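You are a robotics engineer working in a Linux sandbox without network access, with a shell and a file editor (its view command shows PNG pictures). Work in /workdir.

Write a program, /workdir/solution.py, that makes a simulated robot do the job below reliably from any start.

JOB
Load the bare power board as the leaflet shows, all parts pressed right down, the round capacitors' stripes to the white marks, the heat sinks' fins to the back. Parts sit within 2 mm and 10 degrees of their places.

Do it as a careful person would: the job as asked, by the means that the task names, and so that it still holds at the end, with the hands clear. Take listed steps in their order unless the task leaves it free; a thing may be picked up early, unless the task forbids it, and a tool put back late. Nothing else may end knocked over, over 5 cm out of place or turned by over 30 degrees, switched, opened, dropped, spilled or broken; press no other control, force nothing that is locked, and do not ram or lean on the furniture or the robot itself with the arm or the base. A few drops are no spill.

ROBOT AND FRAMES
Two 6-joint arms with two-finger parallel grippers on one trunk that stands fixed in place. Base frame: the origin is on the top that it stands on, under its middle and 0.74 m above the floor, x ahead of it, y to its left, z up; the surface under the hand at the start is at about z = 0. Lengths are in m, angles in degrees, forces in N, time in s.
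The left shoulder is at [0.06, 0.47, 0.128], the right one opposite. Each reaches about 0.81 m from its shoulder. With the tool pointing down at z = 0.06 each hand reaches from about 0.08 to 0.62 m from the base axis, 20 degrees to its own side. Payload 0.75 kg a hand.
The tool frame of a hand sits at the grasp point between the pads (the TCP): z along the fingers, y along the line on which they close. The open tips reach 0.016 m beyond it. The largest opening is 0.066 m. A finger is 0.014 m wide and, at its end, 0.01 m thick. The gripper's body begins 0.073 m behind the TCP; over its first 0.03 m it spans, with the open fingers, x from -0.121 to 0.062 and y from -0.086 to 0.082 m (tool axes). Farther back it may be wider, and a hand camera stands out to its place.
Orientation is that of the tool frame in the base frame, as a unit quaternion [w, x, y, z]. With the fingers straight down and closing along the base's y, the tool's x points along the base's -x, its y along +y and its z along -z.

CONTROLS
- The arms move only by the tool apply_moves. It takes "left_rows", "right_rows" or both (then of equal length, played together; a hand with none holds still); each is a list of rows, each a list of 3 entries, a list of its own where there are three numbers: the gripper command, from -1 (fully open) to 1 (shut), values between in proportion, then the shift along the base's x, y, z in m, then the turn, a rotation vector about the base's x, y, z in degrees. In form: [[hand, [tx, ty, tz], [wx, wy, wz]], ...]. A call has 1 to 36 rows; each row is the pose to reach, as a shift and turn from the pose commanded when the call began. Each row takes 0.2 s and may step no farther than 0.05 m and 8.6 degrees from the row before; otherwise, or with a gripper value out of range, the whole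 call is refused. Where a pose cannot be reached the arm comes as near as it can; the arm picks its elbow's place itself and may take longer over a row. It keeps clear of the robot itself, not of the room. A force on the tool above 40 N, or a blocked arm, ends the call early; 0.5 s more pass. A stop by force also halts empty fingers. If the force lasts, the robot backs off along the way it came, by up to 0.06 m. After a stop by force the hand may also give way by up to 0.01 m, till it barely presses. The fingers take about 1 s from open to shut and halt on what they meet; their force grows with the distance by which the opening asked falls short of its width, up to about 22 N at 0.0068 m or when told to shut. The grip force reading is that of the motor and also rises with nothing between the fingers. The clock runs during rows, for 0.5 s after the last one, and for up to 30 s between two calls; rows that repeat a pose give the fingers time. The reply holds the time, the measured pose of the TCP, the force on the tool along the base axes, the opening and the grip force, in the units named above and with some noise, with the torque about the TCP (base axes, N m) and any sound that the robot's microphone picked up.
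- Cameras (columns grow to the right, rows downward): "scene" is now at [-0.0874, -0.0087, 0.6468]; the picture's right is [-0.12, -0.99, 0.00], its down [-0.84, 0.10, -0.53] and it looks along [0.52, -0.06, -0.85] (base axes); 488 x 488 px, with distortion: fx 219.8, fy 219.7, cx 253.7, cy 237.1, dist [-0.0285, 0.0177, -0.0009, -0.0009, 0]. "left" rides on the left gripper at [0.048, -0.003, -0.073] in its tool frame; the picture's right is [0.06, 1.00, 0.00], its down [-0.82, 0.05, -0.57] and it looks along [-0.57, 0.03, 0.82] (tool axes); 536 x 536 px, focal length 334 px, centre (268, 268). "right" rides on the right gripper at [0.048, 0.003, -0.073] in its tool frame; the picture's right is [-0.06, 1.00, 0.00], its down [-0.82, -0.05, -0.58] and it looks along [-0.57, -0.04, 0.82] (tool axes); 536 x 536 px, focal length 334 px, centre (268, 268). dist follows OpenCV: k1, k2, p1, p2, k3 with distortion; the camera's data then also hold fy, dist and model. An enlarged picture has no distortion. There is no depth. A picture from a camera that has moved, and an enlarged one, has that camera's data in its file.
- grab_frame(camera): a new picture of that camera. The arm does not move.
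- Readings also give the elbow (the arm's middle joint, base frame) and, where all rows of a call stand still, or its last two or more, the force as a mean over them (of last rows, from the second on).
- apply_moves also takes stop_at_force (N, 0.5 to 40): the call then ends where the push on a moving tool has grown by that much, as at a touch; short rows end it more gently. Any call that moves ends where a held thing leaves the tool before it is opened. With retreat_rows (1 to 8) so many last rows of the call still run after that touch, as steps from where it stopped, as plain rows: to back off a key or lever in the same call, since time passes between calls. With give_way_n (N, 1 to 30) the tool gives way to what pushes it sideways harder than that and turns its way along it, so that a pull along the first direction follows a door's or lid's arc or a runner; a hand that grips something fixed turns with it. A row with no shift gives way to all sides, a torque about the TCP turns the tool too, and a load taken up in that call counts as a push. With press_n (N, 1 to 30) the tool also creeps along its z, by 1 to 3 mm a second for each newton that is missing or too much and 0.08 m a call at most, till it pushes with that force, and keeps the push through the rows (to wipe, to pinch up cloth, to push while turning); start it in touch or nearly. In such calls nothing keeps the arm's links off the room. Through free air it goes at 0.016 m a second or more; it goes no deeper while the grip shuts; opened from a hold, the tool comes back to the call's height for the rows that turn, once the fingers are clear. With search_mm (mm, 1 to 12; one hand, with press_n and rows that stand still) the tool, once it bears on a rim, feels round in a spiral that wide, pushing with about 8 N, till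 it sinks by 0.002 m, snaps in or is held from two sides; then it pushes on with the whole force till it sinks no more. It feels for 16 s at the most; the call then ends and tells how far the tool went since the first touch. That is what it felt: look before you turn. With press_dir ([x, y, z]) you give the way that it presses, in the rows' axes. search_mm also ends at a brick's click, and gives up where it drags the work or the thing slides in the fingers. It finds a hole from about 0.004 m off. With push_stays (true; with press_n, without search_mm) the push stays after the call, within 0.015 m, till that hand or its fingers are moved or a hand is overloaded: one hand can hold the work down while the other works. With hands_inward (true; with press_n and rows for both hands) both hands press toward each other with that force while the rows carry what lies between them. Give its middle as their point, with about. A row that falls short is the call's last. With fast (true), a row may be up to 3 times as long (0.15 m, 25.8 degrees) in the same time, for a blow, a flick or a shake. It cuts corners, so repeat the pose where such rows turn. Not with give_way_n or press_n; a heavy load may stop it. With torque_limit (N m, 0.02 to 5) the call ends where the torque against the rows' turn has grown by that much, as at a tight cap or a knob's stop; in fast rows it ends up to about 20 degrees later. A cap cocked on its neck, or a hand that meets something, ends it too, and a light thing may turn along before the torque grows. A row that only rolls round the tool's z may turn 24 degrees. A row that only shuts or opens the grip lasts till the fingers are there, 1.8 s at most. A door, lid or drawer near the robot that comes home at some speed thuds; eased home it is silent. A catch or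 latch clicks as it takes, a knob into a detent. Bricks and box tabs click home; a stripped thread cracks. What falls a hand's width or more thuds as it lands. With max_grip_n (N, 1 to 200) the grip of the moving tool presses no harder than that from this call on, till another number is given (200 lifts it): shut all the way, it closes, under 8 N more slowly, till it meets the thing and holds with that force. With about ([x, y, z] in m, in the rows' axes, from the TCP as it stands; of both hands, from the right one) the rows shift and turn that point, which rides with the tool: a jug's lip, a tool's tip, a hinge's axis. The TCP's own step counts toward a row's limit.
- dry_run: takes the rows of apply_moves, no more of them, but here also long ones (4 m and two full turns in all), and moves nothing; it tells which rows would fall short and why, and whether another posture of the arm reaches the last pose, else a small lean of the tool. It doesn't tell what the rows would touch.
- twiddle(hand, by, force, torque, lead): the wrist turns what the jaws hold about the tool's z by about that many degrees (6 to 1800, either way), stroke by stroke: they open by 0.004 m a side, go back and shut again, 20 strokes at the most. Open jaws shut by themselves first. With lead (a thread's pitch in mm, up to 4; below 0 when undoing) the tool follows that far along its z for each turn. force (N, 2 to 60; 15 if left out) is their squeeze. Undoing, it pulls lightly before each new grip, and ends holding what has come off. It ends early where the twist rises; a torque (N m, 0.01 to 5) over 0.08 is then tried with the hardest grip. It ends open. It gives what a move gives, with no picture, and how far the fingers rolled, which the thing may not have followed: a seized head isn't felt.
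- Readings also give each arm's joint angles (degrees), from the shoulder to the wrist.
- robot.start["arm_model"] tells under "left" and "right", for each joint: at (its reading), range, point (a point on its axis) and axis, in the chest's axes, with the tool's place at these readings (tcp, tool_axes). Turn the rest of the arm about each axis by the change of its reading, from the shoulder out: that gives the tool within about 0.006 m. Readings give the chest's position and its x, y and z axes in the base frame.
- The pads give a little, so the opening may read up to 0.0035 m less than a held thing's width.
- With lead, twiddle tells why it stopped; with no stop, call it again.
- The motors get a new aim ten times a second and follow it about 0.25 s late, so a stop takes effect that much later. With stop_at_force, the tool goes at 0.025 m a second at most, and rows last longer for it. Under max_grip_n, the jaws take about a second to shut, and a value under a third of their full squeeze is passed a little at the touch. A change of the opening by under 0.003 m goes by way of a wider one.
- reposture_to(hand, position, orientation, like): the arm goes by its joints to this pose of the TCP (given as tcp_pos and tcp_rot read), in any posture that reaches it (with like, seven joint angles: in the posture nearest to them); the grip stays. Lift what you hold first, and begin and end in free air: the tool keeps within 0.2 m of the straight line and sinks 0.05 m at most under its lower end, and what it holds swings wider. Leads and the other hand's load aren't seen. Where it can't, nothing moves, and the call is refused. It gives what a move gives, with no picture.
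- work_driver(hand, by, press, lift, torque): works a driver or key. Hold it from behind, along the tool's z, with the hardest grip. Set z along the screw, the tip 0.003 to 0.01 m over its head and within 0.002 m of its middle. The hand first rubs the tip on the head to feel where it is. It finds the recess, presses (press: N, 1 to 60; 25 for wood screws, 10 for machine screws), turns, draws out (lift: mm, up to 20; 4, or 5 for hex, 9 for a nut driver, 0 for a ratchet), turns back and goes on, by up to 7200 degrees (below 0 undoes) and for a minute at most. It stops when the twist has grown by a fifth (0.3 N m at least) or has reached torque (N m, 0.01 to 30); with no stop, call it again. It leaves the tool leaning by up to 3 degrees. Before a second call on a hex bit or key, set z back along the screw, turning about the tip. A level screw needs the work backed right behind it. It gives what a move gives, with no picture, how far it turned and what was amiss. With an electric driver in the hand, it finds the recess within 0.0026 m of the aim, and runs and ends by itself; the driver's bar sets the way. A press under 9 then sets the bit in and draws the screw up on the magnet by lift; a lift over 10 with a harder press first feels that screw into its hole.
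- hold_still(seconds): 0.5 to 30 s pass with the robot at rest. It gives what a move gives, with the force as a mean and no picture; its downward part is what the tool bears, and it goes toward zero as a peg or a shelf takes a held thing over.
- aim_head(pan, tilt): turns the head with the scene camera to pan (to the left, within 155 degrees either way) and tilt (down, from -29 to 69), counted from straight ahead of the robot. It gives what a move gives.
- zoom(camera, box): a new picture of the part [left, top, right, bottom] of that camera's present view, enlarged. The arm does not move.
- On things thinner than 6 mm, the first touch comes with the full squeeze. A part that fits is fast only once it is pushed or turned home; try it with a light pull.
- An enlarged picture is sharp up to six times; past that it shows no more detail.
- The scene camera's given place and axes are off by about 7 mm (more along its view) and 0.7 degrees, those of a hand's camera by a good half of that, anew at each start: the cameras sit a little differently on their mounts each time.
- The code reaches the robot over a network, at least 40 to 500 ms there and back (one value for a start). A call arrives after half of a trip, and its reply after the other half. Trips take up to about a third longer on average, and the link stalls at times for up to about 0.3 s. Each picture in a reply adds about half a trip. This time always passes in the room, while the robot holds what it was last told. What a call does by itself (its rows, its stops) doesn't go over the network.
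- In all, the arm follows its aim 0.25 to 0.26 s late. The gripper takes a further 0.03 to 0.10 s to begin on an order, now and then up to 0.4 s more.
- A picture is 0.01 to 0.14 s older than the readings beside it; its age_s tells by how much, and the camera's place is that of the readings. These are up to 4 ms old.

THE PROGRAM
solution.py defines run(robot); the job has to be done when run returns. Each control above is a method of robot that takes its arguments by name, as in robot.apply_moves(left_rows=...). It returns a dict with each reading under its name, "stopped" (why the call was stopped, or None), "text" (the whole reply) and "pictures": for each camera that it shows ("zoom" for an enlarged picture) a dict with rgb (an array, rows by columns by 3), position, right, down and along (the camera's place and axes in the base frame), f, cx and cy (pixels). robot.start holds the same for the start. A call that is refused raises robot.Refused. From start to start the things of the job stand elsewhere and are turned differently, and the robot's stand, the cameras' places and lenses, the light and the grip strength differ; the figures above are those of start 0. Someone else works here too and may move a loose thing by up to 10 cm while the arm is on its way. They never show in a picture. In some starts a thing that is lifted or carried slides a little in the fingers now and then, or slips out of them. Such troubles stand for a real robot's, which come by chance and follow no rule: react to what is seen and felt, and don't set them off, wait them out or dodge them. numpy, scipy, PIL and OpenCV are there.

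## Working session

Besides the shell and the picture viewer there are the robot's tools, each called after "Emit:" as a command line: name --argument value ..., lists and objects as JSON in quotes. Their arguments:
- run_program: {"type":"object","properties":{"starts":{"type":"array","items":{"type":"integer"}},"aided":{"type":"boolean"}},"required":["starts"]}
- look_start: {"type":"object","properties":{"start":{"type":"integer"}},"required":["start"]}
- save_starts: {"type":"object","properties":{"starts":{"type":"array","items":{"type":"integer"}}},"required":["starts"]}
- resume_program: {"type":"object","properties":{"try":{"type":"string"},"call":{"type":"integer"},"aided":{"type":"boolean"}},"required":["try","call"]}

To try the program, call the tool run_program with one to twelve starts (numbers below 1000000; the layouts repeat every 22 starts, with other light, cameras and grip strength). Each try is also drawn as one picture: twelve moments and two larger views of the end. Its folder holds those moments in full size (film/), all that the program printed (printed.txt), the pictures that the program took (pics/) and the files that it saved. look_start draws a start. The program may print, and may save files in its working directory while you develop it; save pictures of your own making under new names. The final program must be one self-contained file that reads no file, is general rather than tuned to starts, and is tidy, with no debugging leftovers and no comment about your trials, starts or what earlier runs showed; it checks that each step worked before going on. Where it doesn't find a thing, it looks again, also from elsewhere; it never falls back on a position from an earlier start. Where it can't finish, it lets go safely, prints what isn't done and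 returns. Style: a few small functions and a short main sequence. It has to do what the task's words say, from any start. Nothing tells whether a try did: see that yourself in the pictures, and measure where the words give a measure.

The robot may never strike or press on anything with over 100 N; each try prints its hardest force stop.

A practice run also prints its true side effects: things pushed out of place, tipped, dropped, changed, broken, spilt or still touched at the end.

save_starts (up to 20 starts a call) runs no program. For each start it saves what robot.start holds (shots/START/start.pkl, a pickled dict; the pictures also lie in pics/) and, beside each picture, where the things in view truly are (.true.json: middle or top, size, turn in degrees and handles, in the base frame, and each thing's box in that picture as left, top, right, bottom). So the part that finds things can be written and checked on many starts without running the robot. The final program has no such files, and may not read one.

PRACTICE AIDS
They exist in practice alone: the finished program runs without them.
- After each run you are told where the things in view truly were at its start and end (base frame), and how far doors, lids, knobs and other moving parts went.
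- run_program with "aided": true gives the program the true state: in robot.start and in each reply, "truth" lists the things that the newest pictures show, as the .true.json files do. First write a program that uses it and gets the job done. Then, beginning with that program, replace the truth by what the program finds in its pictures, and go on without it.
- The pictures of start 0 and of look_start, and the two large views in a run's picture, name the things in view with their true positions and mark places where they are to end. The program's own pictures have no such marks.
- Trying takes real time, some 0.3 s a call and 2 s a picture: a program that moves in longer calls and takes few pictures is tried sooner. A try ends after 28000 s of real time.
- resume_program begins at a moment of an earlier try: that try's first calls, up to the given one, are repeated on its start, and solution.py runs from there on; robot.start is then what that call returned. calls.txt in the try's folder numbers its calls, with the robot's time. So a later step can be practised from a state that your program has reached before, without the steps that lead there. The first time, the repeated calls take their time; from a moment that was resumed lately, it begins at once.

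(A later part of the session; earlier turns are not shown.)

```bash
cd /workdir; cat src/60_skills.py
```

```text
# ---------------------------------------------------------------- handling a part

def close_view(rig, bench, arm, part, unlike=None):
    """An enlarged picture of a part from a free line of sight, well apart from another one if given."""
    solids = bench.solids(part)
    corners = apply(part.pose, part.shape.hull.corners)
    corners = corners[corners[:, 2] > part.middle[2]]
    sights = [s for s in downward_sights(48) if unlike is None or s @ unlike < np.cos(38 * DEG)]
    hidden = np.array([blocked(corners, part.middle - 150 * s, solids, 2).mean() for s in sights])
    try:
        visit(rig, arm, part.middle, (130, 175), np.array(sights)[hidden <= np.median(hidden)], bench.no_go)
    except DeadEnd:
        visit(rig, arm, part.middle, (150, 200, 260), sights, bench.no_go)
    view = rig.look(arm, part.middle, 2 * part.shape.radius + 36)
    view.screens += [p.solid for p in bench.seated] + [s.at(bench.board) for s in RAILS]
    return view


def examine(rig, bench, part):
    """Measures a loose part's pose from two sides; if it is not there, it is struck from the record."""
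    arm, shape = nearest_arm(rig, part.middle), part.shape
    views = [close_view(rig, bench, arm, part)]
    fit = locate(shape, views, part.middle, 14, [part.pose])
    note("first", part, fit, views)
    if convincing(fit):
        part.pose = fit.pose
        line = unit(part.middle - views[0].eye)
        views.append(close_view(rig, bench, arm, part, line))
        fit = locate(shape, views, part.middle, 8, [shift(along * line) @ part.pose for along in (-6, -3, 0, 3, 6)])
        note("examine", part, fit, views)
    if not convincing(fit) or hovering(Part(part.name, fit.pose), bench.holder) < -6:
        bench.forget(part)
        return False
    part.pose, part.score = fit.pose, fit.score
    if part.name == "fuse":
        part.pose = part.pose @ levelling(part)
    bench.loose = [other for other in bench.loose if clearance(other.middle, [part.solid]) > 1] + [part]
    return True


def seen_again(rig, arm, part, depth_error=1.5):
    """The fit of a part that is already known well, as this arm's camera sees it now."""
    view = rig.look(arm, part.middle, 2 * part.shape.radius + 20)
    turns, axes = [turn(angle * DEG * Z, part.middle) for angle in (0, -6, 6)], facing(unit(part.middle - view.eye))
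    fit = follow_up(part.shape, part.pose, view, turns, axes.T[:2], trust(1.5, (1.5, 1.5, depth_error), axes))
    note("again", part, fit, [view])
    return fit


def inspect(rig, arm, all_ways=False):
    """Measures how the load lies between the fingers; with all_ways, also which way round it is."""
    load, shape = arm.load, arm.load.shape
    view = rig.look(arm, arm.carried.middle, 2 * shape.radius + 18).moved(inv(arm.tool()))
    turns = [turn(angle * DEG * Y, PAD) for angle in (0, -7, 7, -14, 14, -22, 22, -32, 32)]
    fit = follow_up(shape, load.pose, view, turns, np.array([X, Z]), trust((4, 10, 4), (3, 0.7, 3)))
    note("inspect", load, fit, [view])
    if all_ways or not convincing(fit):
        other = best_way_round(shape, fit, [view]) if convincing(fit) else locate(shape, [view], load.middle, 10)
        if other.score > fit.score + 10:
            note("other way", load, other, [view])
            fit = other
    if not convincing(fit):
        raise DeadEnd(f"the {load.name} is not seen between the fingers")
    load.pose = by_stripe(shape, fit, [view]).pose


def reach(rig, arm, part, hold, slack):
    """Slides the fingers round a part, which part() gives as it lies just then."""
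    def goal():
        return part().pose @ hold.poses[0]

    depth = TIP[2] - apply(inv(hold.poses[0]), part().shape.corners)[:, 2].min()
    arm.opening = min(hold.spans[0] + 2 * slack, WIDEST)
    rig.settle(arm, goal() @ shift(-(depth + 4) * Z), 1.5, 3)
    rig.settle(arm, goal(), 1.2, 3)
    note("reached", arm.miss(goal()) @ goal()[:3, :3], arm.force)
    if norm(arm.miss(goal())) > 3:
        raise Trouble(f"the fingers did not get round the {part().name}")


def pinch(rig, arm, part, hold):
    """Shuts the fingers on a part and takes it as the load, squared up between them."""
    rig.grip(arm, 0)
    slip = inv(arm.tool()) @ part.pose @ hold.poses[0]
    note("pinch", part.name, arm.width, hold.widths[0], slip)
    if not max(hold.widths[0] - 5, 1.2) < arm.width < hold.spans[0] + 2:
        raise Trouble(f"the fingers missed the {part.name}")
    slip = shift((apply(slip, PAD) - PAD) * (1, 0, 1)) @ turn(rotvec(slip) * Y, PAD)
    arm.load = Part(part.name, slip @ inv(hold.poses[0]))


def let_go(rig, arm, slack, push=np.zeros(3)):
    opening = present_hold(arm).spans[0] + 2 * slack
    arm.load = None
    rig.grip(arm, opening, push)
    rig.step(arm, arm.tool() @ shift(-STANDOFF * Z))


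def pick(rig, bench, part, arm, hold):
    slack = picking_costs(bench, arm, hold, part)[1][0]
    arm.opening = WIDEST
    bring(rig, arm, arm.solve(part.pose @ hold.poses[0] @ shift(-STANDOFF * Z)), bench.no_go)
    fit = seen_again(rig, arm, part, 0.12)
    if not convincing(fit):
        raise Trouble(f"the {part.name} has moved")
    part.pose = fit.pose
    reach(rig, arm, lambda: Part(part.name, shift(-0.8 * (part.name == "fuse") * Z) @ part.pose), hold, slack)
    pinch(rig, arm, part, hold)
    bench.loose.remove(part)
    rig.step(arm, shift(STANDOFF * Z) @ arm.tool())
    inspect(rig, arm, all_ways=True)


def hand_over(rig, bench, giver, hold, meeting):
    taker, planned = rig.other(giver), giver.load.pose
    taker.opening = min(hold.spans[0] + 24, WIDEST)
    travel(rig, dict(zip((giver, taker), meeting)), bench.no_go)
    rig.grip(giver, 0)
    inspect(rig, giver)
    slid = apply(giver.load.pose, giver.load.shape.corners) - apply(planned, giver.load.shape.corners)
    if norm(slid, axis=1).max() > 3 and not len(passable(hold, present_hold(giver), 1)):
        raise Trouble(f"the {giver.load.name} has slid in the fingers")
    fit = seen_again(rig, taker, giver.carried)
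    if not convincing(fit):
        raise Trouble(f"the {giver.load.name} is not seen from the other hand")
    offered = Part(giver.load.name, inv(giver.tool()) @ fit.pose)
    reach(rig, taker, lambda: Part(offered.name, giver.tool() @ offered.pose), hold, HANDOVER_SLACK)
    pinch(rig, taker, Part(offered.name, giver.tool() @ offered.pose), hold)
    let_go(rig, giver, 3)
    inspect(rig, taker, all_ways=True)


def free_spots(bench, radius):
    """Level places on the foams and on the mat before the board, each with the room round it."""
    strip = apply(bench.mat, [(-133, y, MAT_TOP) for y in range(-140, 141, 20)])
    spots = np.concatenate([grid(foam.corners.mean(0), 30, 3, FOAM_TOP).reshape(-1, 3) for foam in bench.foams]
                           + [strip] * int(radius < 22))
    room = clearance(spots + 5 * Z, [part.solid for part in bench.loose] + bench.holder + KEEP_OUT, 70)
    return [(spot, free) for spot, free in zip(spots, room) if free > min(radius + 10, room.max() - 1)]


def set_down(rig, bench, arm, for_both=False):
    """Lays the load on a free spot in the hand's handiest attitude, if asked where both hands reach it."""
    load, options = arm.load, []
    for (spot, free), heading in product(free_spots(bench, load.shape.radius), np.arange(8) * np.pi / 4):
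        T = pose(spin(2, heading) @ DOWNWARD) @ load.pose
        T = shift(spot - apply(T, load.shape.middle)) @ laid_flat(load.shape, T)
        lowest = np.r_[apply(T, load.shape.corners), apply(T @ inv(load.pose), hand_points(arm.gap))][:, 2].min()
        T = shift((spot[2] + 1 - lowest) * Z) @ T @ inv(load.pose)
        own, others = (strain(a.solve(np.array([T, shift(STANDOFF * Z) @ T]))).max() for a in (arm, rig.other(arm)))
        options.append((own + for_both * min(others, 20) + effort(arm, arm.solve(T)) / 5 - free / 10 - spot[2] / 4, T))
    T = min(options, key=lambda option: option[0])[1]
    bring(rig, arm, arm.solve(shift(STANDOFF * Z) @ T), bench.no_go)
    rig.step(arm, T)
    bench.loose.append(arm.carried)
    let_go(rig, arm, 5)
```

```bash
cd /workdir; cat src/70_seat.py src/90_main.py
```

```text
# ---------------------------------------------------------------- seating a part

ENTRY = {"fuse": 6.0, "fuse cover": 9.0}


def check_board(rig, bench, arm, slot):
    """Refits the board's pose about a slot as this arm's camera sees it now."""
    view = rig.look(arm)
    view.screens += [part.solid for part in bench.seated + ([arm.carried] if arm.load else [])]
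    known = board_pose(*bench.board[:2, 3], heading_of(bench.board))
    fit = fit_print(known, view, (2.5, 2, 1.5, 1, 1), trust((0.1, 0.1, 0.3), (1, 1, 0.4)))
    if fit.share < 0.6:
        fit = max(fit, search_print(view, known[:2, 3], 110, heading_of(known) + np.arange(-15, 16, 3) * DEG), key=score_of)
    note("print", fit.score, fit.share, inv(bench.board) @ fit.pose)
    if fit.score > 20 and fit.share > 0.5:
        bench.board = pose(spin(2, heading_of(fit.pose)), apply(fit.pose, slot[1:])) @ shift(-np.array(slot[1:]))


def off_seat(bench, slot, T):
    """For a part at this pose, how far its foot is beside its seat and how far above it at the most."""
    shape = SHAPES[slot.name]
    foot = np.array([X, -X, Y / 2, -Y / 2]) * shape.half * (0.8, slot.name != "fuse", 0)
    offsets = min((apply(inv(bench.seat(slot)) @ T @ twin, foot) - foot for twin in twins(shape)), key=norm)
    if slot.name != "fuse" and T[2, 2] < 0.9:
        return NEVER, NEVER
    return norm(offsets[:, :2], axis=1).max(), offsets[:, 2].max()


def engaged(bench, slot, T):
    """Whether a part at this pose has entered its slot."""
    aside, above = off_seat(bench, slot, T)
    return aside < 4 and above < ENTRY.get(slot.name, PIN) - 2


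def seating_pose(bench, arm, slot):
    """The handiest pose of the tool at which its load is seated."""
    costs = seating_costs(bench, arm, present_hold(arm), slot)[:, 0]
    if costs.min() >= NEVER:
        raise Trouble(f"the {slot.name} lies badly in the fingers")
    return bench.seat(slot) @ twins(arm.load.shape)[costs.argmin()] @ inv(arm.load.pose)


def line_up(rig, bench, arm, slot):
    """Brings the load over its slot and looks at both; gives the tool's pose at which it is seated."""
    goal = seating_pose(bench, arm, slot)
    for _ in range(2):
        bring(rig, arm, arm.solve(shift(48 * Z) @ goal), bench.no_go)
        check_board(rig, bench, arm, slot)
        inspect(rig, arm, all_ways=True)
        planned, goal = goal, seating_pose(bench, arm, slot)
        if norm(rotvec(goal @ inv(planned))) < 20 * DEG and norm((goal - planned)[:3, 3]) < 15:
            return goal
    raise Trouble(f"the {slot.name} could not be lined up")


def go_in(rig, bench, arm, slot, goal):
    """Lowers the load, feels round if it stands on something and pushes it in; tells whether it has entered."""
    def height():
        return off_seat(bench, slot, arm.carried.pose)[1]

    entry = ENTRY.get(slot.name, PIN)
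    rig.step(arm, shift((entry + 5) * Z) @ goal)
    rig.settle(arm, shift((entry + 1.5) * Z) @ goal, (0.7, 0.7, 1.5), 5)
    note("above", arm, slot, bench)
    rig.step(arm, shift((entry - 3) * Z) @ goal)
    note("down", arm, slot, bench)
    for force in (4, 9):
        if height() > entry - 2.6:
            rig.bear_down(arm, goal, force)
            note("pushed", arm, slot, bench)
    if height() > entry - 1.6:
        rig.feel_round(arm)
        note("felt", arm, slot, bench)
    for force in (9, 14):
        if 1 < height() < entry - 1.6:
            rig.bear_down(arm, goal, force)
            note("home", arm, slot, bench)
    inspect(rig, arm)
    note("seen", arm, slot, bench)
    return engaged(bench, slot, arm.carried.pose)


def insert(rig, bench, arm, slot):
    for _ in range(3):
        if go_in(rig, bench, arm, slot, line_up(rig, bench, arm, slot)):
            bench.filled.append(slot)
            return let_go(rig, arm, 2.5, -4 * Z)
        rig.step(arm, shift(40 * Z) @ arm.tool())
    raise DeadEnd(f"the {slot.name} does not go in")


def pressing_holds():
    """Poses of the shut hand, upright or leaning, whose lowest part is at the origin."""
    leans, tip = np.arange(-24, 25, 12) * DEG, finger_corners([(0, -7, 7, -10, 10)], 1, 0)
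    turns = [spin(2, a) @ spin(0, b) @ spin(1, c) @ DOWNWARD for a, b, c in product(np.arange(4) * np.pi / 2, leans, leans)]
    poses = [pose(R) @ shift(-tip[tip @ R[2] < (tip @ R[2]).min() + 0.1].mean(0)) for R in turns]
    return Holds(np.array(poses), *np.zeros((3, len(poses))))


def press_home(rig, bench, slot, force):
    """Presses on the top of a part with shut fingers; gives how far it stands proud as they feel it."""
    def top():
        return bench.seat(slot) @ shift((SHAPES[slot.name].middle + SHAPES[slot.name].half) * Z)

    holds, over = pressing_holds(), shift(3 * Z) @ top()
    costs = np.array([placing_costs(arm, holds, over, bench.solids(), 0, 40) + effort(arm, arm.solve(over @ holds.poses)) / 2
                      for arm in rig.arms])
    which, k = divmod(costs.argmin(), len(holds))
    arm = rig.arms[which]
    arm.opening = 0
    bring(rig, arm, arm.solve(shift(40 * Z) @ top() @ holds.poses[k]), bench.no_go)
    check_board(rig, bench, arm, slot)
    goal = top() @ holds.poses[k]
    rig.settle(arm, shift(5 * Z) @ goal, (1.2, 1.2, 3), 3)
    rig.step(arm, goal)
    for _ in range(2):
        rig.bear_down(arm, goal, force)
        note("top press", arm.name, arm.miss(goal), arm.force)
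    proud = arm.miss(goal)[2]
    rig.step(arm, shift(STANDOFF * Z) @ arm.tool())
    rig.grip(arm, WIDEST)
    return proud


def plainly_in(rig, bench, slot):
    """Whether one look from the nearest hand shows the part in its slot and the right way round."""
    part = Part(slot.name, bench.seat(slot))
    arm = min(rig.arms, key=lambda arm: norm(arm.tool()[:3, 3] - part.middle))
    view = rig.look(arm, part.middle, 2 * part.shape.radius + 30)
    view.screens += [other.solid for other in bench.seated if norm(other.middle - part.middle) > 5]
    starts = [shift(height * Z) @ part.pose for height in (0, 1.5, 3, 4.5)]
    fit = best_fit(part.shape, starts, [view], stiffness=trust((2, 2, 2), (0.3, 0.3, 1.5)))
    note("seated", part, fit, [view])
    return convincing(fit) and engaged(bench, slot, fit.pose) and abs(stripe_angle(part.shape, fit.pose, view)) < 40 * DEG


def measured_in(rig, bench, slot, most):
    """Whether two looks show the part in its slot, at most so proud; if not, it counts as loose again."""
    part = Part(slot.name, bench.seat(slot))
    bench.filled.remove(slot)
    bench.loose.append(part)
    found = examine(rig, bench, part)
    aside, above = off_seat(bench, slot, part.pose)
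    note("off seat", aside, above)
    if not found or aside > 3.5 or above > most:
        return False
    bench.loose.remove(part)
    bench.filled.append(slot)
    return True


def confirm(rig, bench, slot):
    """Presses a part right down in its slot and makes sure of it."""
    for force in (18, 24):
        if not plainly_in(rig, bench, slot) and not measured_in(rig, bench, slot, ENTRY.get(slot.name, PIN) - 1.5):
            raise Trouble(f"the {slot.name} has not stayed in its place")
        if abs(press_home(rig, bench, slot, force)) < 1:
            return
    if not measured_in(rig, bench, slot, 1.5):
        raise Trouble(f"the {slot.name} does not go right down")
# ---------------------------------------------------------------- the job

TRIES = 10


def candidates(rig, bench, name):
    """The known parts of a name, the plainest first; then, or if one has gone astray, what a search turns up."""
    def known():
        return sorted((part for part in bench.loose if part.name == name), key=score_of, reverse=True)

    if name not in bench.astray:
        yield from known()
    near = bench.astray.pop(name, bench.board[:3, 3])
    for hues in [hues_of(name), set()] if hues_of(name) else [set()]:
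        yield from Search(rig, bench, [name], True, hues).parts(near)
    yield from known()
    bench.mistakes = []


def make_room(rig, bench, part):
    """Lays a part that cannot be used as it lies where both hands reach it, or else moves one of its neighbours."""
    for other in sorted(bench.loose, key=lambda other: norm(other.middle - part.middle)):
        if other is part or norm(other.middle - part.middle) < 70 and examine(rig, bench, other):
            _, arm, hold = plan_pick(rig, bench, other)
            if arm:
                pick(rig, bench, other, arm, hold)
                return set_down(rig, bench, arm, for_both=other is part)
    raise Trouble(f"there is no room to grasp the {part.name}")


def fetch(rig, bench, ways):
    """Finds a part for the slot and picks it up; gives the arm that holds it."""
    name = ways.slot.name
    for _ in range(3):
        part = next((part for part in candidates(rig, bench, name) if examine(rig, bench, part)), None)
        if part is None:
            raise Trouble(f"no {name} was found")
        _, arm, hold = plan_pick(rig, bench, part, ways)
        if arm:
            note("pick", name, _, arm.name, part.pose[2, :3], hold.poses[0][:3, 1], hold.poses[0][:3, 2], apply(hold.poses[0], PAD))
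            pick(rig, bench, part, arm, hold)
            return arm
        note("room", name, part.pose)
        make_room(rig, bench, part)
    raise Trouble(f"no way was found to use the {name}")


def fill(rig, bench, slot, failures):
    """Gets a part into a slot, passing it between the hands until one can seat it."""
    ways = Ways(rig, bench, slot, failures)
    arm = next((arm for arm in rig.arms if arm.load), None) or fetch(rig, bench, ways)
    for _ in range(3):
        plan = plan_handover(rig, bench, arm, ways)
        if plan is None:
            break
        note("pass", plan[0].costs[0], plan[0].poses[0][:3, 1], plan[0].poses[0][:3, 2], apply(plan[0].poses[0], PAD))
        hand_over(rig, bench, arm, *plan)
        arm = rig.other(arm)
    insert(rig, bench, arm, slot)


def free_hands(rig, bench, keep=None):
    """Gets the hands clear of things and lays down what they hold, except for a part of the given name."""
    for arm in sorted(rig.arms, key=lambda arm: arm.load is not None):
        if not arm.load and arm.opening == 0:
            rig.grip(arm, arm.width + 8)
        if arm.room(arm.q, bench.no_go + rig.other(arm).solids(), 11) < 10:
            with suppress(DeadEnd):
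                rig.step(arm, shift(STANDOFF * Z) @ arm.tool() if arm.load else arm.tool() @ shift(-STANDOFF * Z))
    for arm in rig.arms:
        if arm.load and arm.load.name != keep:
            set_down(rig, bench, arm)


def load_slot(rig, bench, slot):
    """Tries until a part is seen to be seated in the slot; tells whether it is."""
    keep = slot.name
    for failures in range(TRIES):
        note("checkpoint", rig, bench)
        try:
            if failures:
                free_hands(rig, bench, keep)
            if slot not in bench.filled:
                fill(rig, bench, slot, failures)
            confirm(rig, bench, slot)
            return True
        except Trouble as trouble:
            print(f"{trouble}; trying again")
            keep = None if isinstance(trouble, DeadEnd) or failures % 3 == 2 else slot.name
            if isinstance(trouble, Lost):
                bench.astray[trouble.part.name] = trouble.part.middle
    return False


def prepare(rig):
    """Calibrates the arms and looks the bench over; gives what was learnt, or None."""
    for _ in range(3):
        try:
            bench = Bench(calibrate(rig))
            measure_furniture(rig, bench)
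            list(Search(rig, bench, list(SHAPES), False).parts(bench.board[:3, 3]))
            return bench
        except Trouble as trouble:
            print(f"{trouble}; trying again")
    return None


def withdraw(rig, bench):
    for _ in range(3):
        with suppress(Trouble):
            free_hands(rig, bench)
            return travel(rig, {arm: resting(arm) for arm in rig.arms}, bench.no_go)


def run(robot):
    rig, to_do = Rig(robot), list(SLOTS)
    bench = prepare(rig)
    if bench:
        while to_do and load_slot(rig, bench, to_do[0]):
            to_do.pop(0)
        withdraw(rig, bench)
    print("not loaded: " + ", ".join(slot.name for slot in to_do) if to_do else "all parts are seated")
```

```bash
cd /workdir; cat dev/harness.py dev/exp11.py dev/lib.py dev/build.py dev/show.py dev/exp10.py
```

```text
# ---- dev harness
import resource, pickle, time as _time, os, traceback, re, sys
np.set_printoptions(precision=2, suppress=True, linewidth=170)
class Proxy:
    def __init__(s, robot): s._r=robot; s.n=0; s.t=robot.start.get("time",0); s.last=None; s.Refused=robot.Refused; s.start=robot.start
    def __getattr__(s, name):
        f=getattr(s._r,name)
        def g(**k):
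            if os.path.exists('/workdir/STOP') or os.path.exists('STOP'): raise SystemExit('stopped by hand')
            r=f(**k); s.n+=1; s.t=r.get("time",s.t); s.last=r; return r
        return g
def arm_state(a):
    d=dict(a.__dict__); d['load']=None if a.load is None else (a.load.name,a.load.pose); return d
def restore_rig(robot, states):
    rig=Rig.__new__(Rig); rig.robot=robot; rig.heard=''; rig.arms=[]
    for d in states:
        a=Arm.__new__(Arm); a.__dict__.update(d); rig.arms.append(a)
        if a.load: a.load=Part(*a.load)
        if 'tool_offset' not in d: a.tool_offset=shift(a.given_mount[:3,3]-CAMERA_PLACES[a.name]); a.set_errors(a.errors); a.load=a.load and Part(a.load.name,inv(a.tool_offset)@a.load.pose)
    return rig
def pk(v): return (v.rgb, v.focal, v.centre, v.camera, [(s.corners, s.planes) for s in v.screens])
ROBOT=[None]; COUNT=[0]
def overlay(view,items,text=''):
    im=view.rgb[...,::-1].copy()
    for shape,T in items:
        p,t,w=shown_edges(shape,T,view)
        for q,ww in zip(view.project(apply(T,p)),w):
            cv2.circle(im,(int(q[0]*16),int(q[1]*16)),16,(0,255,0) if ww>0.45 else (255,0,255),-1,cv2.LINE_AA,4)
    cv2.putText(im,text,(5,22),0,0.7,(0,0,255),2)
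    return im
def fmt(x):
    if isinstance(x,np.ndarray) and x.shape==(4,4): return fmt(x[:3,3])+fmt(rotvec(x)/DEG)
    if isinstance(x,np.ndarray): return '('+' '.join('%.1f'%v for v in x.ravel())+')'
    return '%.2f'%x if isinstance(x,(float,np.floating)) else str(x)
PICS=globals().get('PICS',()); RIG=[None]
def tell_truth(name,middle,seat=None):
    T=[t for t in (ROBOT[0].last or {}).get('truth',[]) if t['name'].replace('ceramic ','').startswith(name) and ('cover' in t['name'])==('cover' in name) and 'centre' in t] if ROBOT[0] else []
    if T:
        t=min(T,key=lambda t:norm(np.array(t['centre'])*1e3-middle)); c=np.array(t['centre'])*1e3
        print('     truth',fmt(c),'minus belief',fmt(c-middle),'' if seat is None else 'in seat '+fmt(apply(inv(seat),c)),'yaw',t.get('yaw'),'tilt',t.get('tilt'),flush=True)
def note(kind,*a):
    r=ROBOT[0]; head='%d %.0f %s'%(r.n,r.t,kind) if r else kind
    if kind=='reply':
        r_=a[0]; t=[l for l in r_['text'].split('\n') if l and 'stops so far' not in l and not re.match(r'(left|right)[_ ](tcp|cont|wrist|grip|joint|elbow|mean)|chest|head pan|time:',l)]
        if t or r_['stopped']: print(head,r_['stopped'],t,flush=True)
    elif len(a)==3 and isinstance(a[0],Arm):
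        arm,slot,b=a; T=inv(b.seat(slot))@arm.carried.pose; T=min((T@w for w in twins(arm.load.shape)),key=lambda T:norm(rotvec(T)))
        print(head,fmt(T),'off %.1f %.1f'%off_seat(b,slot,arm.carried.pose),'F',fmt(arm.force),'w %.1f'%arm.width,flush=True)
        if slot.name in PICS and r:
            v=Rig.look(RIG[0],arm,arm.carried.middle,70); COUNT[0]+=1; cv2.imwrite('dbg/%04d_%s.jpg'%(COUNT[0],kind),overlay(v,[(arm.load.shape,arm.carried.pose)],'%d %s'%(r.n,kind)))
        if r and (slot.name in PICS or kind=='seen'): tell_truth(slot.name,arm.carried.middle,b.seat(slot))
    elif kind=='checkpoint':
        rig,b=a; RIG[0]=rig; d=dict(board=b.board,mat=b.mat,lshift=b.leaflet.corners[:,1].mean()-b.mat[1,3],filled=[SLOTS.index(s) for s in b.filled],loose=[(p.name,p.pose,p.score) for p in b.loose],mistakes=b.mistakes,astray=b.astray)
        os.makedirs('ck',exist_ok=True); pickle.dump((d,[arm_state(x) for x in rig.arms]),open('ck/%d.pkl'%r.n,'wb')); print(head,'==== filled',len(b.filled),'loose',len(b.loose),'cpu %.0f rss %d wall %s'%(_time.process_time(),resource.getrusage(0).ru_maxrss/1024,_time.strftime('%H:%M')),flush=True)
    elif len(a)==3 and isinstance(a[1],Fit):
        part,fit,views=a; d=fit.pose@inv(part.pose)
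        print(head,part.name,'%.0f %.2f'%fit[:2],'at',fmt(apply(fit.pose,part.shape.middle)),'moved',fmt(apply(d,part.middle)-part.middle),fmt(rotvec(d)/DEG),flush=True)
        if kind in('examine','seated','again'): tell_truth(part.name,apply(fit.pose,part.shape.middle))
        os.makedirs('dbg',exist_ok=True)
        for k,v in enumerate(views):
            COUNT[0]+=1; name='dbg/%04d_%s'%(COUNT[0],kind)
            cv2.imwrite(name+'.jpg',overlay(v,[(part.shape,fit.pose)],'%d %s %.0f %.2f'%(r.n if r else 0,kind,*fit[:2])))
            pickle.dump((getattr(part,'name',''),part.pose,fit.pose,(cv2.imencode('.jpg',v.rgb,[1,97])[1],)+pk(v)[1:]),open(name+'.pkl','wb'))
    else: print(head,*map(fmt,a),flush=True)
def start_from(robot,path):
    robot=ROBOT[0]=Proxy(robot); board,st=pickle.load(open(path,'rb')); rig=restore_rig(robot,st)
    for a in rig.arms: a.checks=np.full(6,4.)
    return rig,Bench(board)
def bench_from(d):
    b=Bench(d['board']); b.furnish(d['mat'][:2,3],d['lshift']); b.filled=[SLOTS[i] for i in d['filled']]; b.loose=[Part(*p) for p in d['loose']]; b.mistakes=d['mistakes']; b.astray=d.get('astray',{}); return b
def resume_from(robot,run,n):
    robot=ROBOT[0]=Proxy(robot); robot.n=n; d,st=pickle.load(open(glob.glob(f'/workdir/runs/{run}*/ck/{n}.pkl')[0],'rb'))
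    return restore_rig(robot,st),bench_from(d)
import glob
START=int(os.getcwd().split('start')[-1]) if 'start' in os.getcwd() else None
if 'run' in globals():
    _run=run
    def run(robot):
        sys.stdout=open('log.txt','w',buffering=1); ROBOT[0]=Proxy(robot)
        try: _run(ROBOT[0])
        except Exception: traceback.print_exc(file=sys.stdout); raise
TRIES=5
def run(robot):
    if START in NULL:
        for _ in range(60): robot.hold_still(seconds=30)
        return
    rig=Rig(robot); bench=prepare(rig)
    for slot in SLOTS:
        t=robot.t; ok=load_slot(rig,bench,slot); print('RESULT',slot.name,ok,'%.0f %.0f'%(robot.t,robot.t-t))
        if not ok:
            with suppress(Trouble): free_hands(rig,bench)
    withdraw(rig,bench)
NULL=(3,)
import glob,os
os.environ.setdefault('OPENBLAS_NUM_THREADS','1')
for _f in sorted(glob.glob('/workdir/src/*.py')):
    exec(compile(open(_f).read(),_f,'exec'),globals())
import pickle,time,sys,json
np.set_printoptions(precision=2,suppress=True,linewidth=170)
from mont import mont
def draw(view,items,text=''):
    im=view.rgb[...,::-1].copy()
    for shape,T in items:
        p,t,w=shown_edges(shape,T,view)
        for q,ww in zip(view.project(apply(T,p)),w):
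            cv2.circle(im,(int(q[0]*16),int(q[1]*16)),16,(0,255,0) if ww>0.45 else (255,0,255),-1,cv2.LINE_AA,4)
    cv2.putText(im,text,(5,22),0,0.7,(0,0,255),2)
    return im
def rawview(p):
    return View(p['rgb'],p['f'],(p['cx']-.5,p['cy']-.5),pose(cv2.Rodrigues(cv2.Rodrigues(np.stack([p['right'],p['down'],p['along']],1))[0])[0],p['position']*1e3))
def unpack(t): return View(t[0],t[1],t[2],t[3],[Solid(*s) for s in t[4]])
def truth(s):
    T=[]
    for f in glob.glob(f'/workdir/shots/{s%22}/pics/*.true.json'):
        d=json.load(open(f)); d=d if isinstance(d,list) else d.get('things',d)
        for t in d:
            if not any(u['name']==t['name'] and u['centre']==t['centre'] for u in T): T.append(t)
    return [dict(t,name=t['name'].replace('ceramic ',''),c=np.array(t['centre'])*1e3) for t in T]
def load_dbg(f):
    name,T0,T1,t=pickle.load(open(f,'rb'))
    v=unpack((cv2.imdecode(t[0],1),)+tuple(t[1:])); return name,T0,T1,v
def frames_of(run,rig,lo=2,hi=26):
    fs=[f for f in sorted(glob.glob(f'/workdir/runs/{run}/pics/*.json')) if 'zoom' not in f and 'scene' not in f][lo:hi]
    V=[]
    for f in fs:
        j=json.load(open(f)); arm=rig.arms['right' in f]
        given=camera_pose({k:np.array(v) for k,v in j.items()})
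        q=arm.nominal_angles(given@inv(arm.given_mount))
        V.append(View(cv2.imread(f[:-4]+'png')[...,::-1].copy(),j['f'],(267.5,267.5),arm.tool(q)@arm.mount,[s.at(arm.tool(q)) for s in fingers(66)]))
    return V
def state_of(run,ck=None):
    ck=ck or min(int(os.path.basename(f)[:-4]) for f in glob.glob(f'/workdir/runs/{run}/ck/*.pkl'))
    d,st=pickle.load(open(f'/workdir/runs/{run}/ck/{ck}.pkl','rb'))
    class R: start={}; Refused=None
    return restore_rig(R,st),bench_from(d)
_r=globals().pop('run',None); exec(open('/workdir/dev/harness.py').read()); run=_r
def wire(im,view,solid,col=(0,255,0)):
    from scipy.spatial import ConvexHull
    h=ConvexHull(solid.corners)
    for f,nb in enumerate(h.neighbors):
        for c,o in enumerate(nb):
            if o>f and h.equations[f,:3]@h.equations[o,:3]<.999:
                a,b=view.project(solid.corners[np.delete(h.simplices[f],c)]); cv2.line(im,tuple((a*16).astype(int)),tuple((b*16).astype(int)),col,1,cv2.LINE_AA,4)
import glob,sys,re
fs=sorted(glob.glob('/workdir/src/*.py'))
txt='\n\n'.join(open(f).read() for f in fs)
if len(sys.argv)==1: txt=re.sub(r'(?m)^ *note\(.*\n','',txt)
for extra in sys.argv[1:]: txt+='\n\n'+open(extra).read()
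compile(txt,'solution.py','exec')
open('/workdir/solution.py','w').write(txt); print(len(txt.splitlines()),'lines')
"""show.py out size cols run:call[:kind] ... : the fit pictures logged at these calls"""
from lib import *
import re
def index(run):
    out=[]; k=0
    fs=sorted(glob.glob(f'/workdir/runs/{run}/dbg/*.jpg')); it=iter(fs)
    for l in open(f'/workdir/runs/{run}/log.txt'):
        m=re.match(r'(\d+) \d+ (spot|first|examine|again|inspect|other way|seated) [a-z ]+ -?\d+ [\d.]+ at',l)
        if m:
            for _ in range(2 if m[2]=='examine' else 1):
                f=next(it,None)
                while f and not f.endswith(m[2]+'.jpg'): f=next(it,None)
                if f: out.append((int(m[1]),m[2],f))
    return out
def files(specs):
    fs=[]
    for s in specs:
        run,call,*kind=s.split(':'); lo,_,hi=call.partition('-'); run=run.replace('s','_start')
        fs+=[f for c,k,f in index(run) if int(lo)<=c<=int(hi or lo) and (not kind or k.startswith(tuple(kind[0].split(','))))]
    return fs
if __name__=='__main__':
    size,cols=int(sys.argv[1]),int(sys.argv[2]); t=[]
    for f in files(sys.argv[3:]):
        im=cv2.resize(cv2.imread(f),(size,size),interpolation=cv2.INTER_AREA); cv2.putText(im,f.split('/')[3].split('start')[1],(3,size-6),0,.6,(0,0,255),2); t.append(im)
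    t+=[t[0]*0]*(-len(t)%cols); cv2.imwrite('/tmp/m.png',np.vstack([np.hstack(t[i:i+cols]) for i in range(0,len(t),cols)]))
def run(robot):
    rig,bench=resume_from(robot._r,'019_start7',242); robot=rig.robot
    free_hands(rig,bench); a=rig.arms[0]; park(rig,rig.arms[1],bench.no_go); park(rig,a,bench.no_go)
    D=a.given_mount[:3,3]-(48,-3,-73); a.opening=20
    bring(rig,a,a.solve(pose(spin(2,-110*DEG)@DOWNWARD,(-110,180,120))),bench.no_go)
    for label,yaw,ext in (('+x',-180,lambda d:8.8+.287*d),('+y',-90,lambda d:10+10+.4*max(d-15,0)),('-x',0,lambda d:7+.3*max(d-12,0))):
        R=spin(2,yaw*DEG)@DOWNWARD
        def at(x,d): return pose(R,(x,180,16-d))@shift(-D)
        try:
            rig.follow({a:[a.solve(at(-135,-90)),a.solve(at(-135,-30))]})
            for d in (4,9,14,20,26,33,42,55):
                x0=-76.5-ext(d)
                rig.step(a,at(x0-20,d)); rig.settle(a,at(x0-14,d),1,2); out=[]
                for k in range(-10,17,4):
                    rig.step(a,at(x0+k,d)); T=a.tool()@shift(D); tip=apply(T,(0,0,16))
                    out.append('%.1f F%.0f'%(tip[0],a.force[0]))
                    if a.force[0]<-7: break
                print(label,'depth %.1f'%-tip[2],'tilt %.1f'%(T[0,2]/DEG),' | '.join(out[-3:]),flush=True)
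                rig.step(a,shift(-14*X)@a.tool())
            rig.step(a,at(-135,-90))
        except Trouble as e: print(label,e); rig.step(a,shift(80*Z-20*X)@a.tool())
```

```bash
cd /workdir; ls runs/025_start5 runs/025_start5/film | head -50; grep -h RESULT runs/025_start*/log.txt | awk '{print $0}' | grep False; grep -h "trying again" runs/025_start*/log.txt | sort | uniq -c | sort -rn
```

```text
runs/025_start5:
calls.txt
ck
dbg
film
film.png
log.txt
pics
printed.txt
solution.py

runs/025_start5/film:
00_0s.png
01_57s.png
02_138s.png
03_251s.png
04_399s.png
05_616s.png
06_1000s.png
07_1234s.png
08_1519s.png
09_1880s.png
10_2321s.png
11_2824s.png
RESULT fuse False 599 190
RESULT bridge rectifier False 1063 124
RESULT fuse False 520 105
RESULT reservoir capacitor False 2264 189
RESULT bridge rectifier False 1249 220
RESULT mains header False 948 299
RESULT bridge rectifier False 1058 109
     12 the fingers did not get round the bridge rectifier; trying again
      6 the fingers did not get round the reservoir capacitor; trying again
      6 the fingers did not get round the fuse; trying again
      4 the reservoir capacitor lies badly in the fingers; trying again
      3 there is no room to grasp the mains header; trying again
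      3 the fuse cannot be passed on; trying again
      2 the ring choke has moved; trying again
      2 the output capacitor is not seen between the fingers; trying again
      2 the heat sink is not seen between the fingers; trying again
      2 the heat sink has slipped out of the fingers; trying again
      2 the fuse lies badly in the fingers; trying again
      2 the fingers did not get round the ring choke; trying again
      2 the fingers did not get round the mains header; trying again
      2 the bridge rectifier has moved; trying again
      1 the standby transformer is not seen between the fingers; trying again
      1 the relay does not go in; trying again
      1 the mains header has not stayed in its place; trying again
      1 the main transformer has slipped out of the fingers; trying again
      1 the heat sink lies badly in the fingers; trying again
      1 the fuse has not stayed in its place; trying again
      1 the fuse does not go right down; trying again
      1 the fuse cover cannot be passed on; trying again
      1 the fingers missed the relay; trying again
      1 the fingers missed the heat sink; trying again
      1 the fingers missed the fuse; trying again
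      1 the fingers missed the fuse cover; trying again
      1 the fingers did not get round the standby transformer; trying again
      1 the fingers did not get round the relay; trying again
      1 the fingers did not get round the heat sink; trying again
      1 the fingers did not get round the fuse cover; trying again
      1 the bridge rectifier is not seen between the fingers; trying again
      1 no relay was found; trying again
      1 no mains capacitor was found; trying again
      1 no free way for the right arm; trying again
      1 a step is out of the right arm's reach; trying again
      1 a step is out of the left arm's reach; trying again
      1 a move was stopped (stopped in row 3 (left hand): the force on the tool passed its limit at 40 N (the readings are from after the stop); the commanded pose is now the measured one); trying again
```

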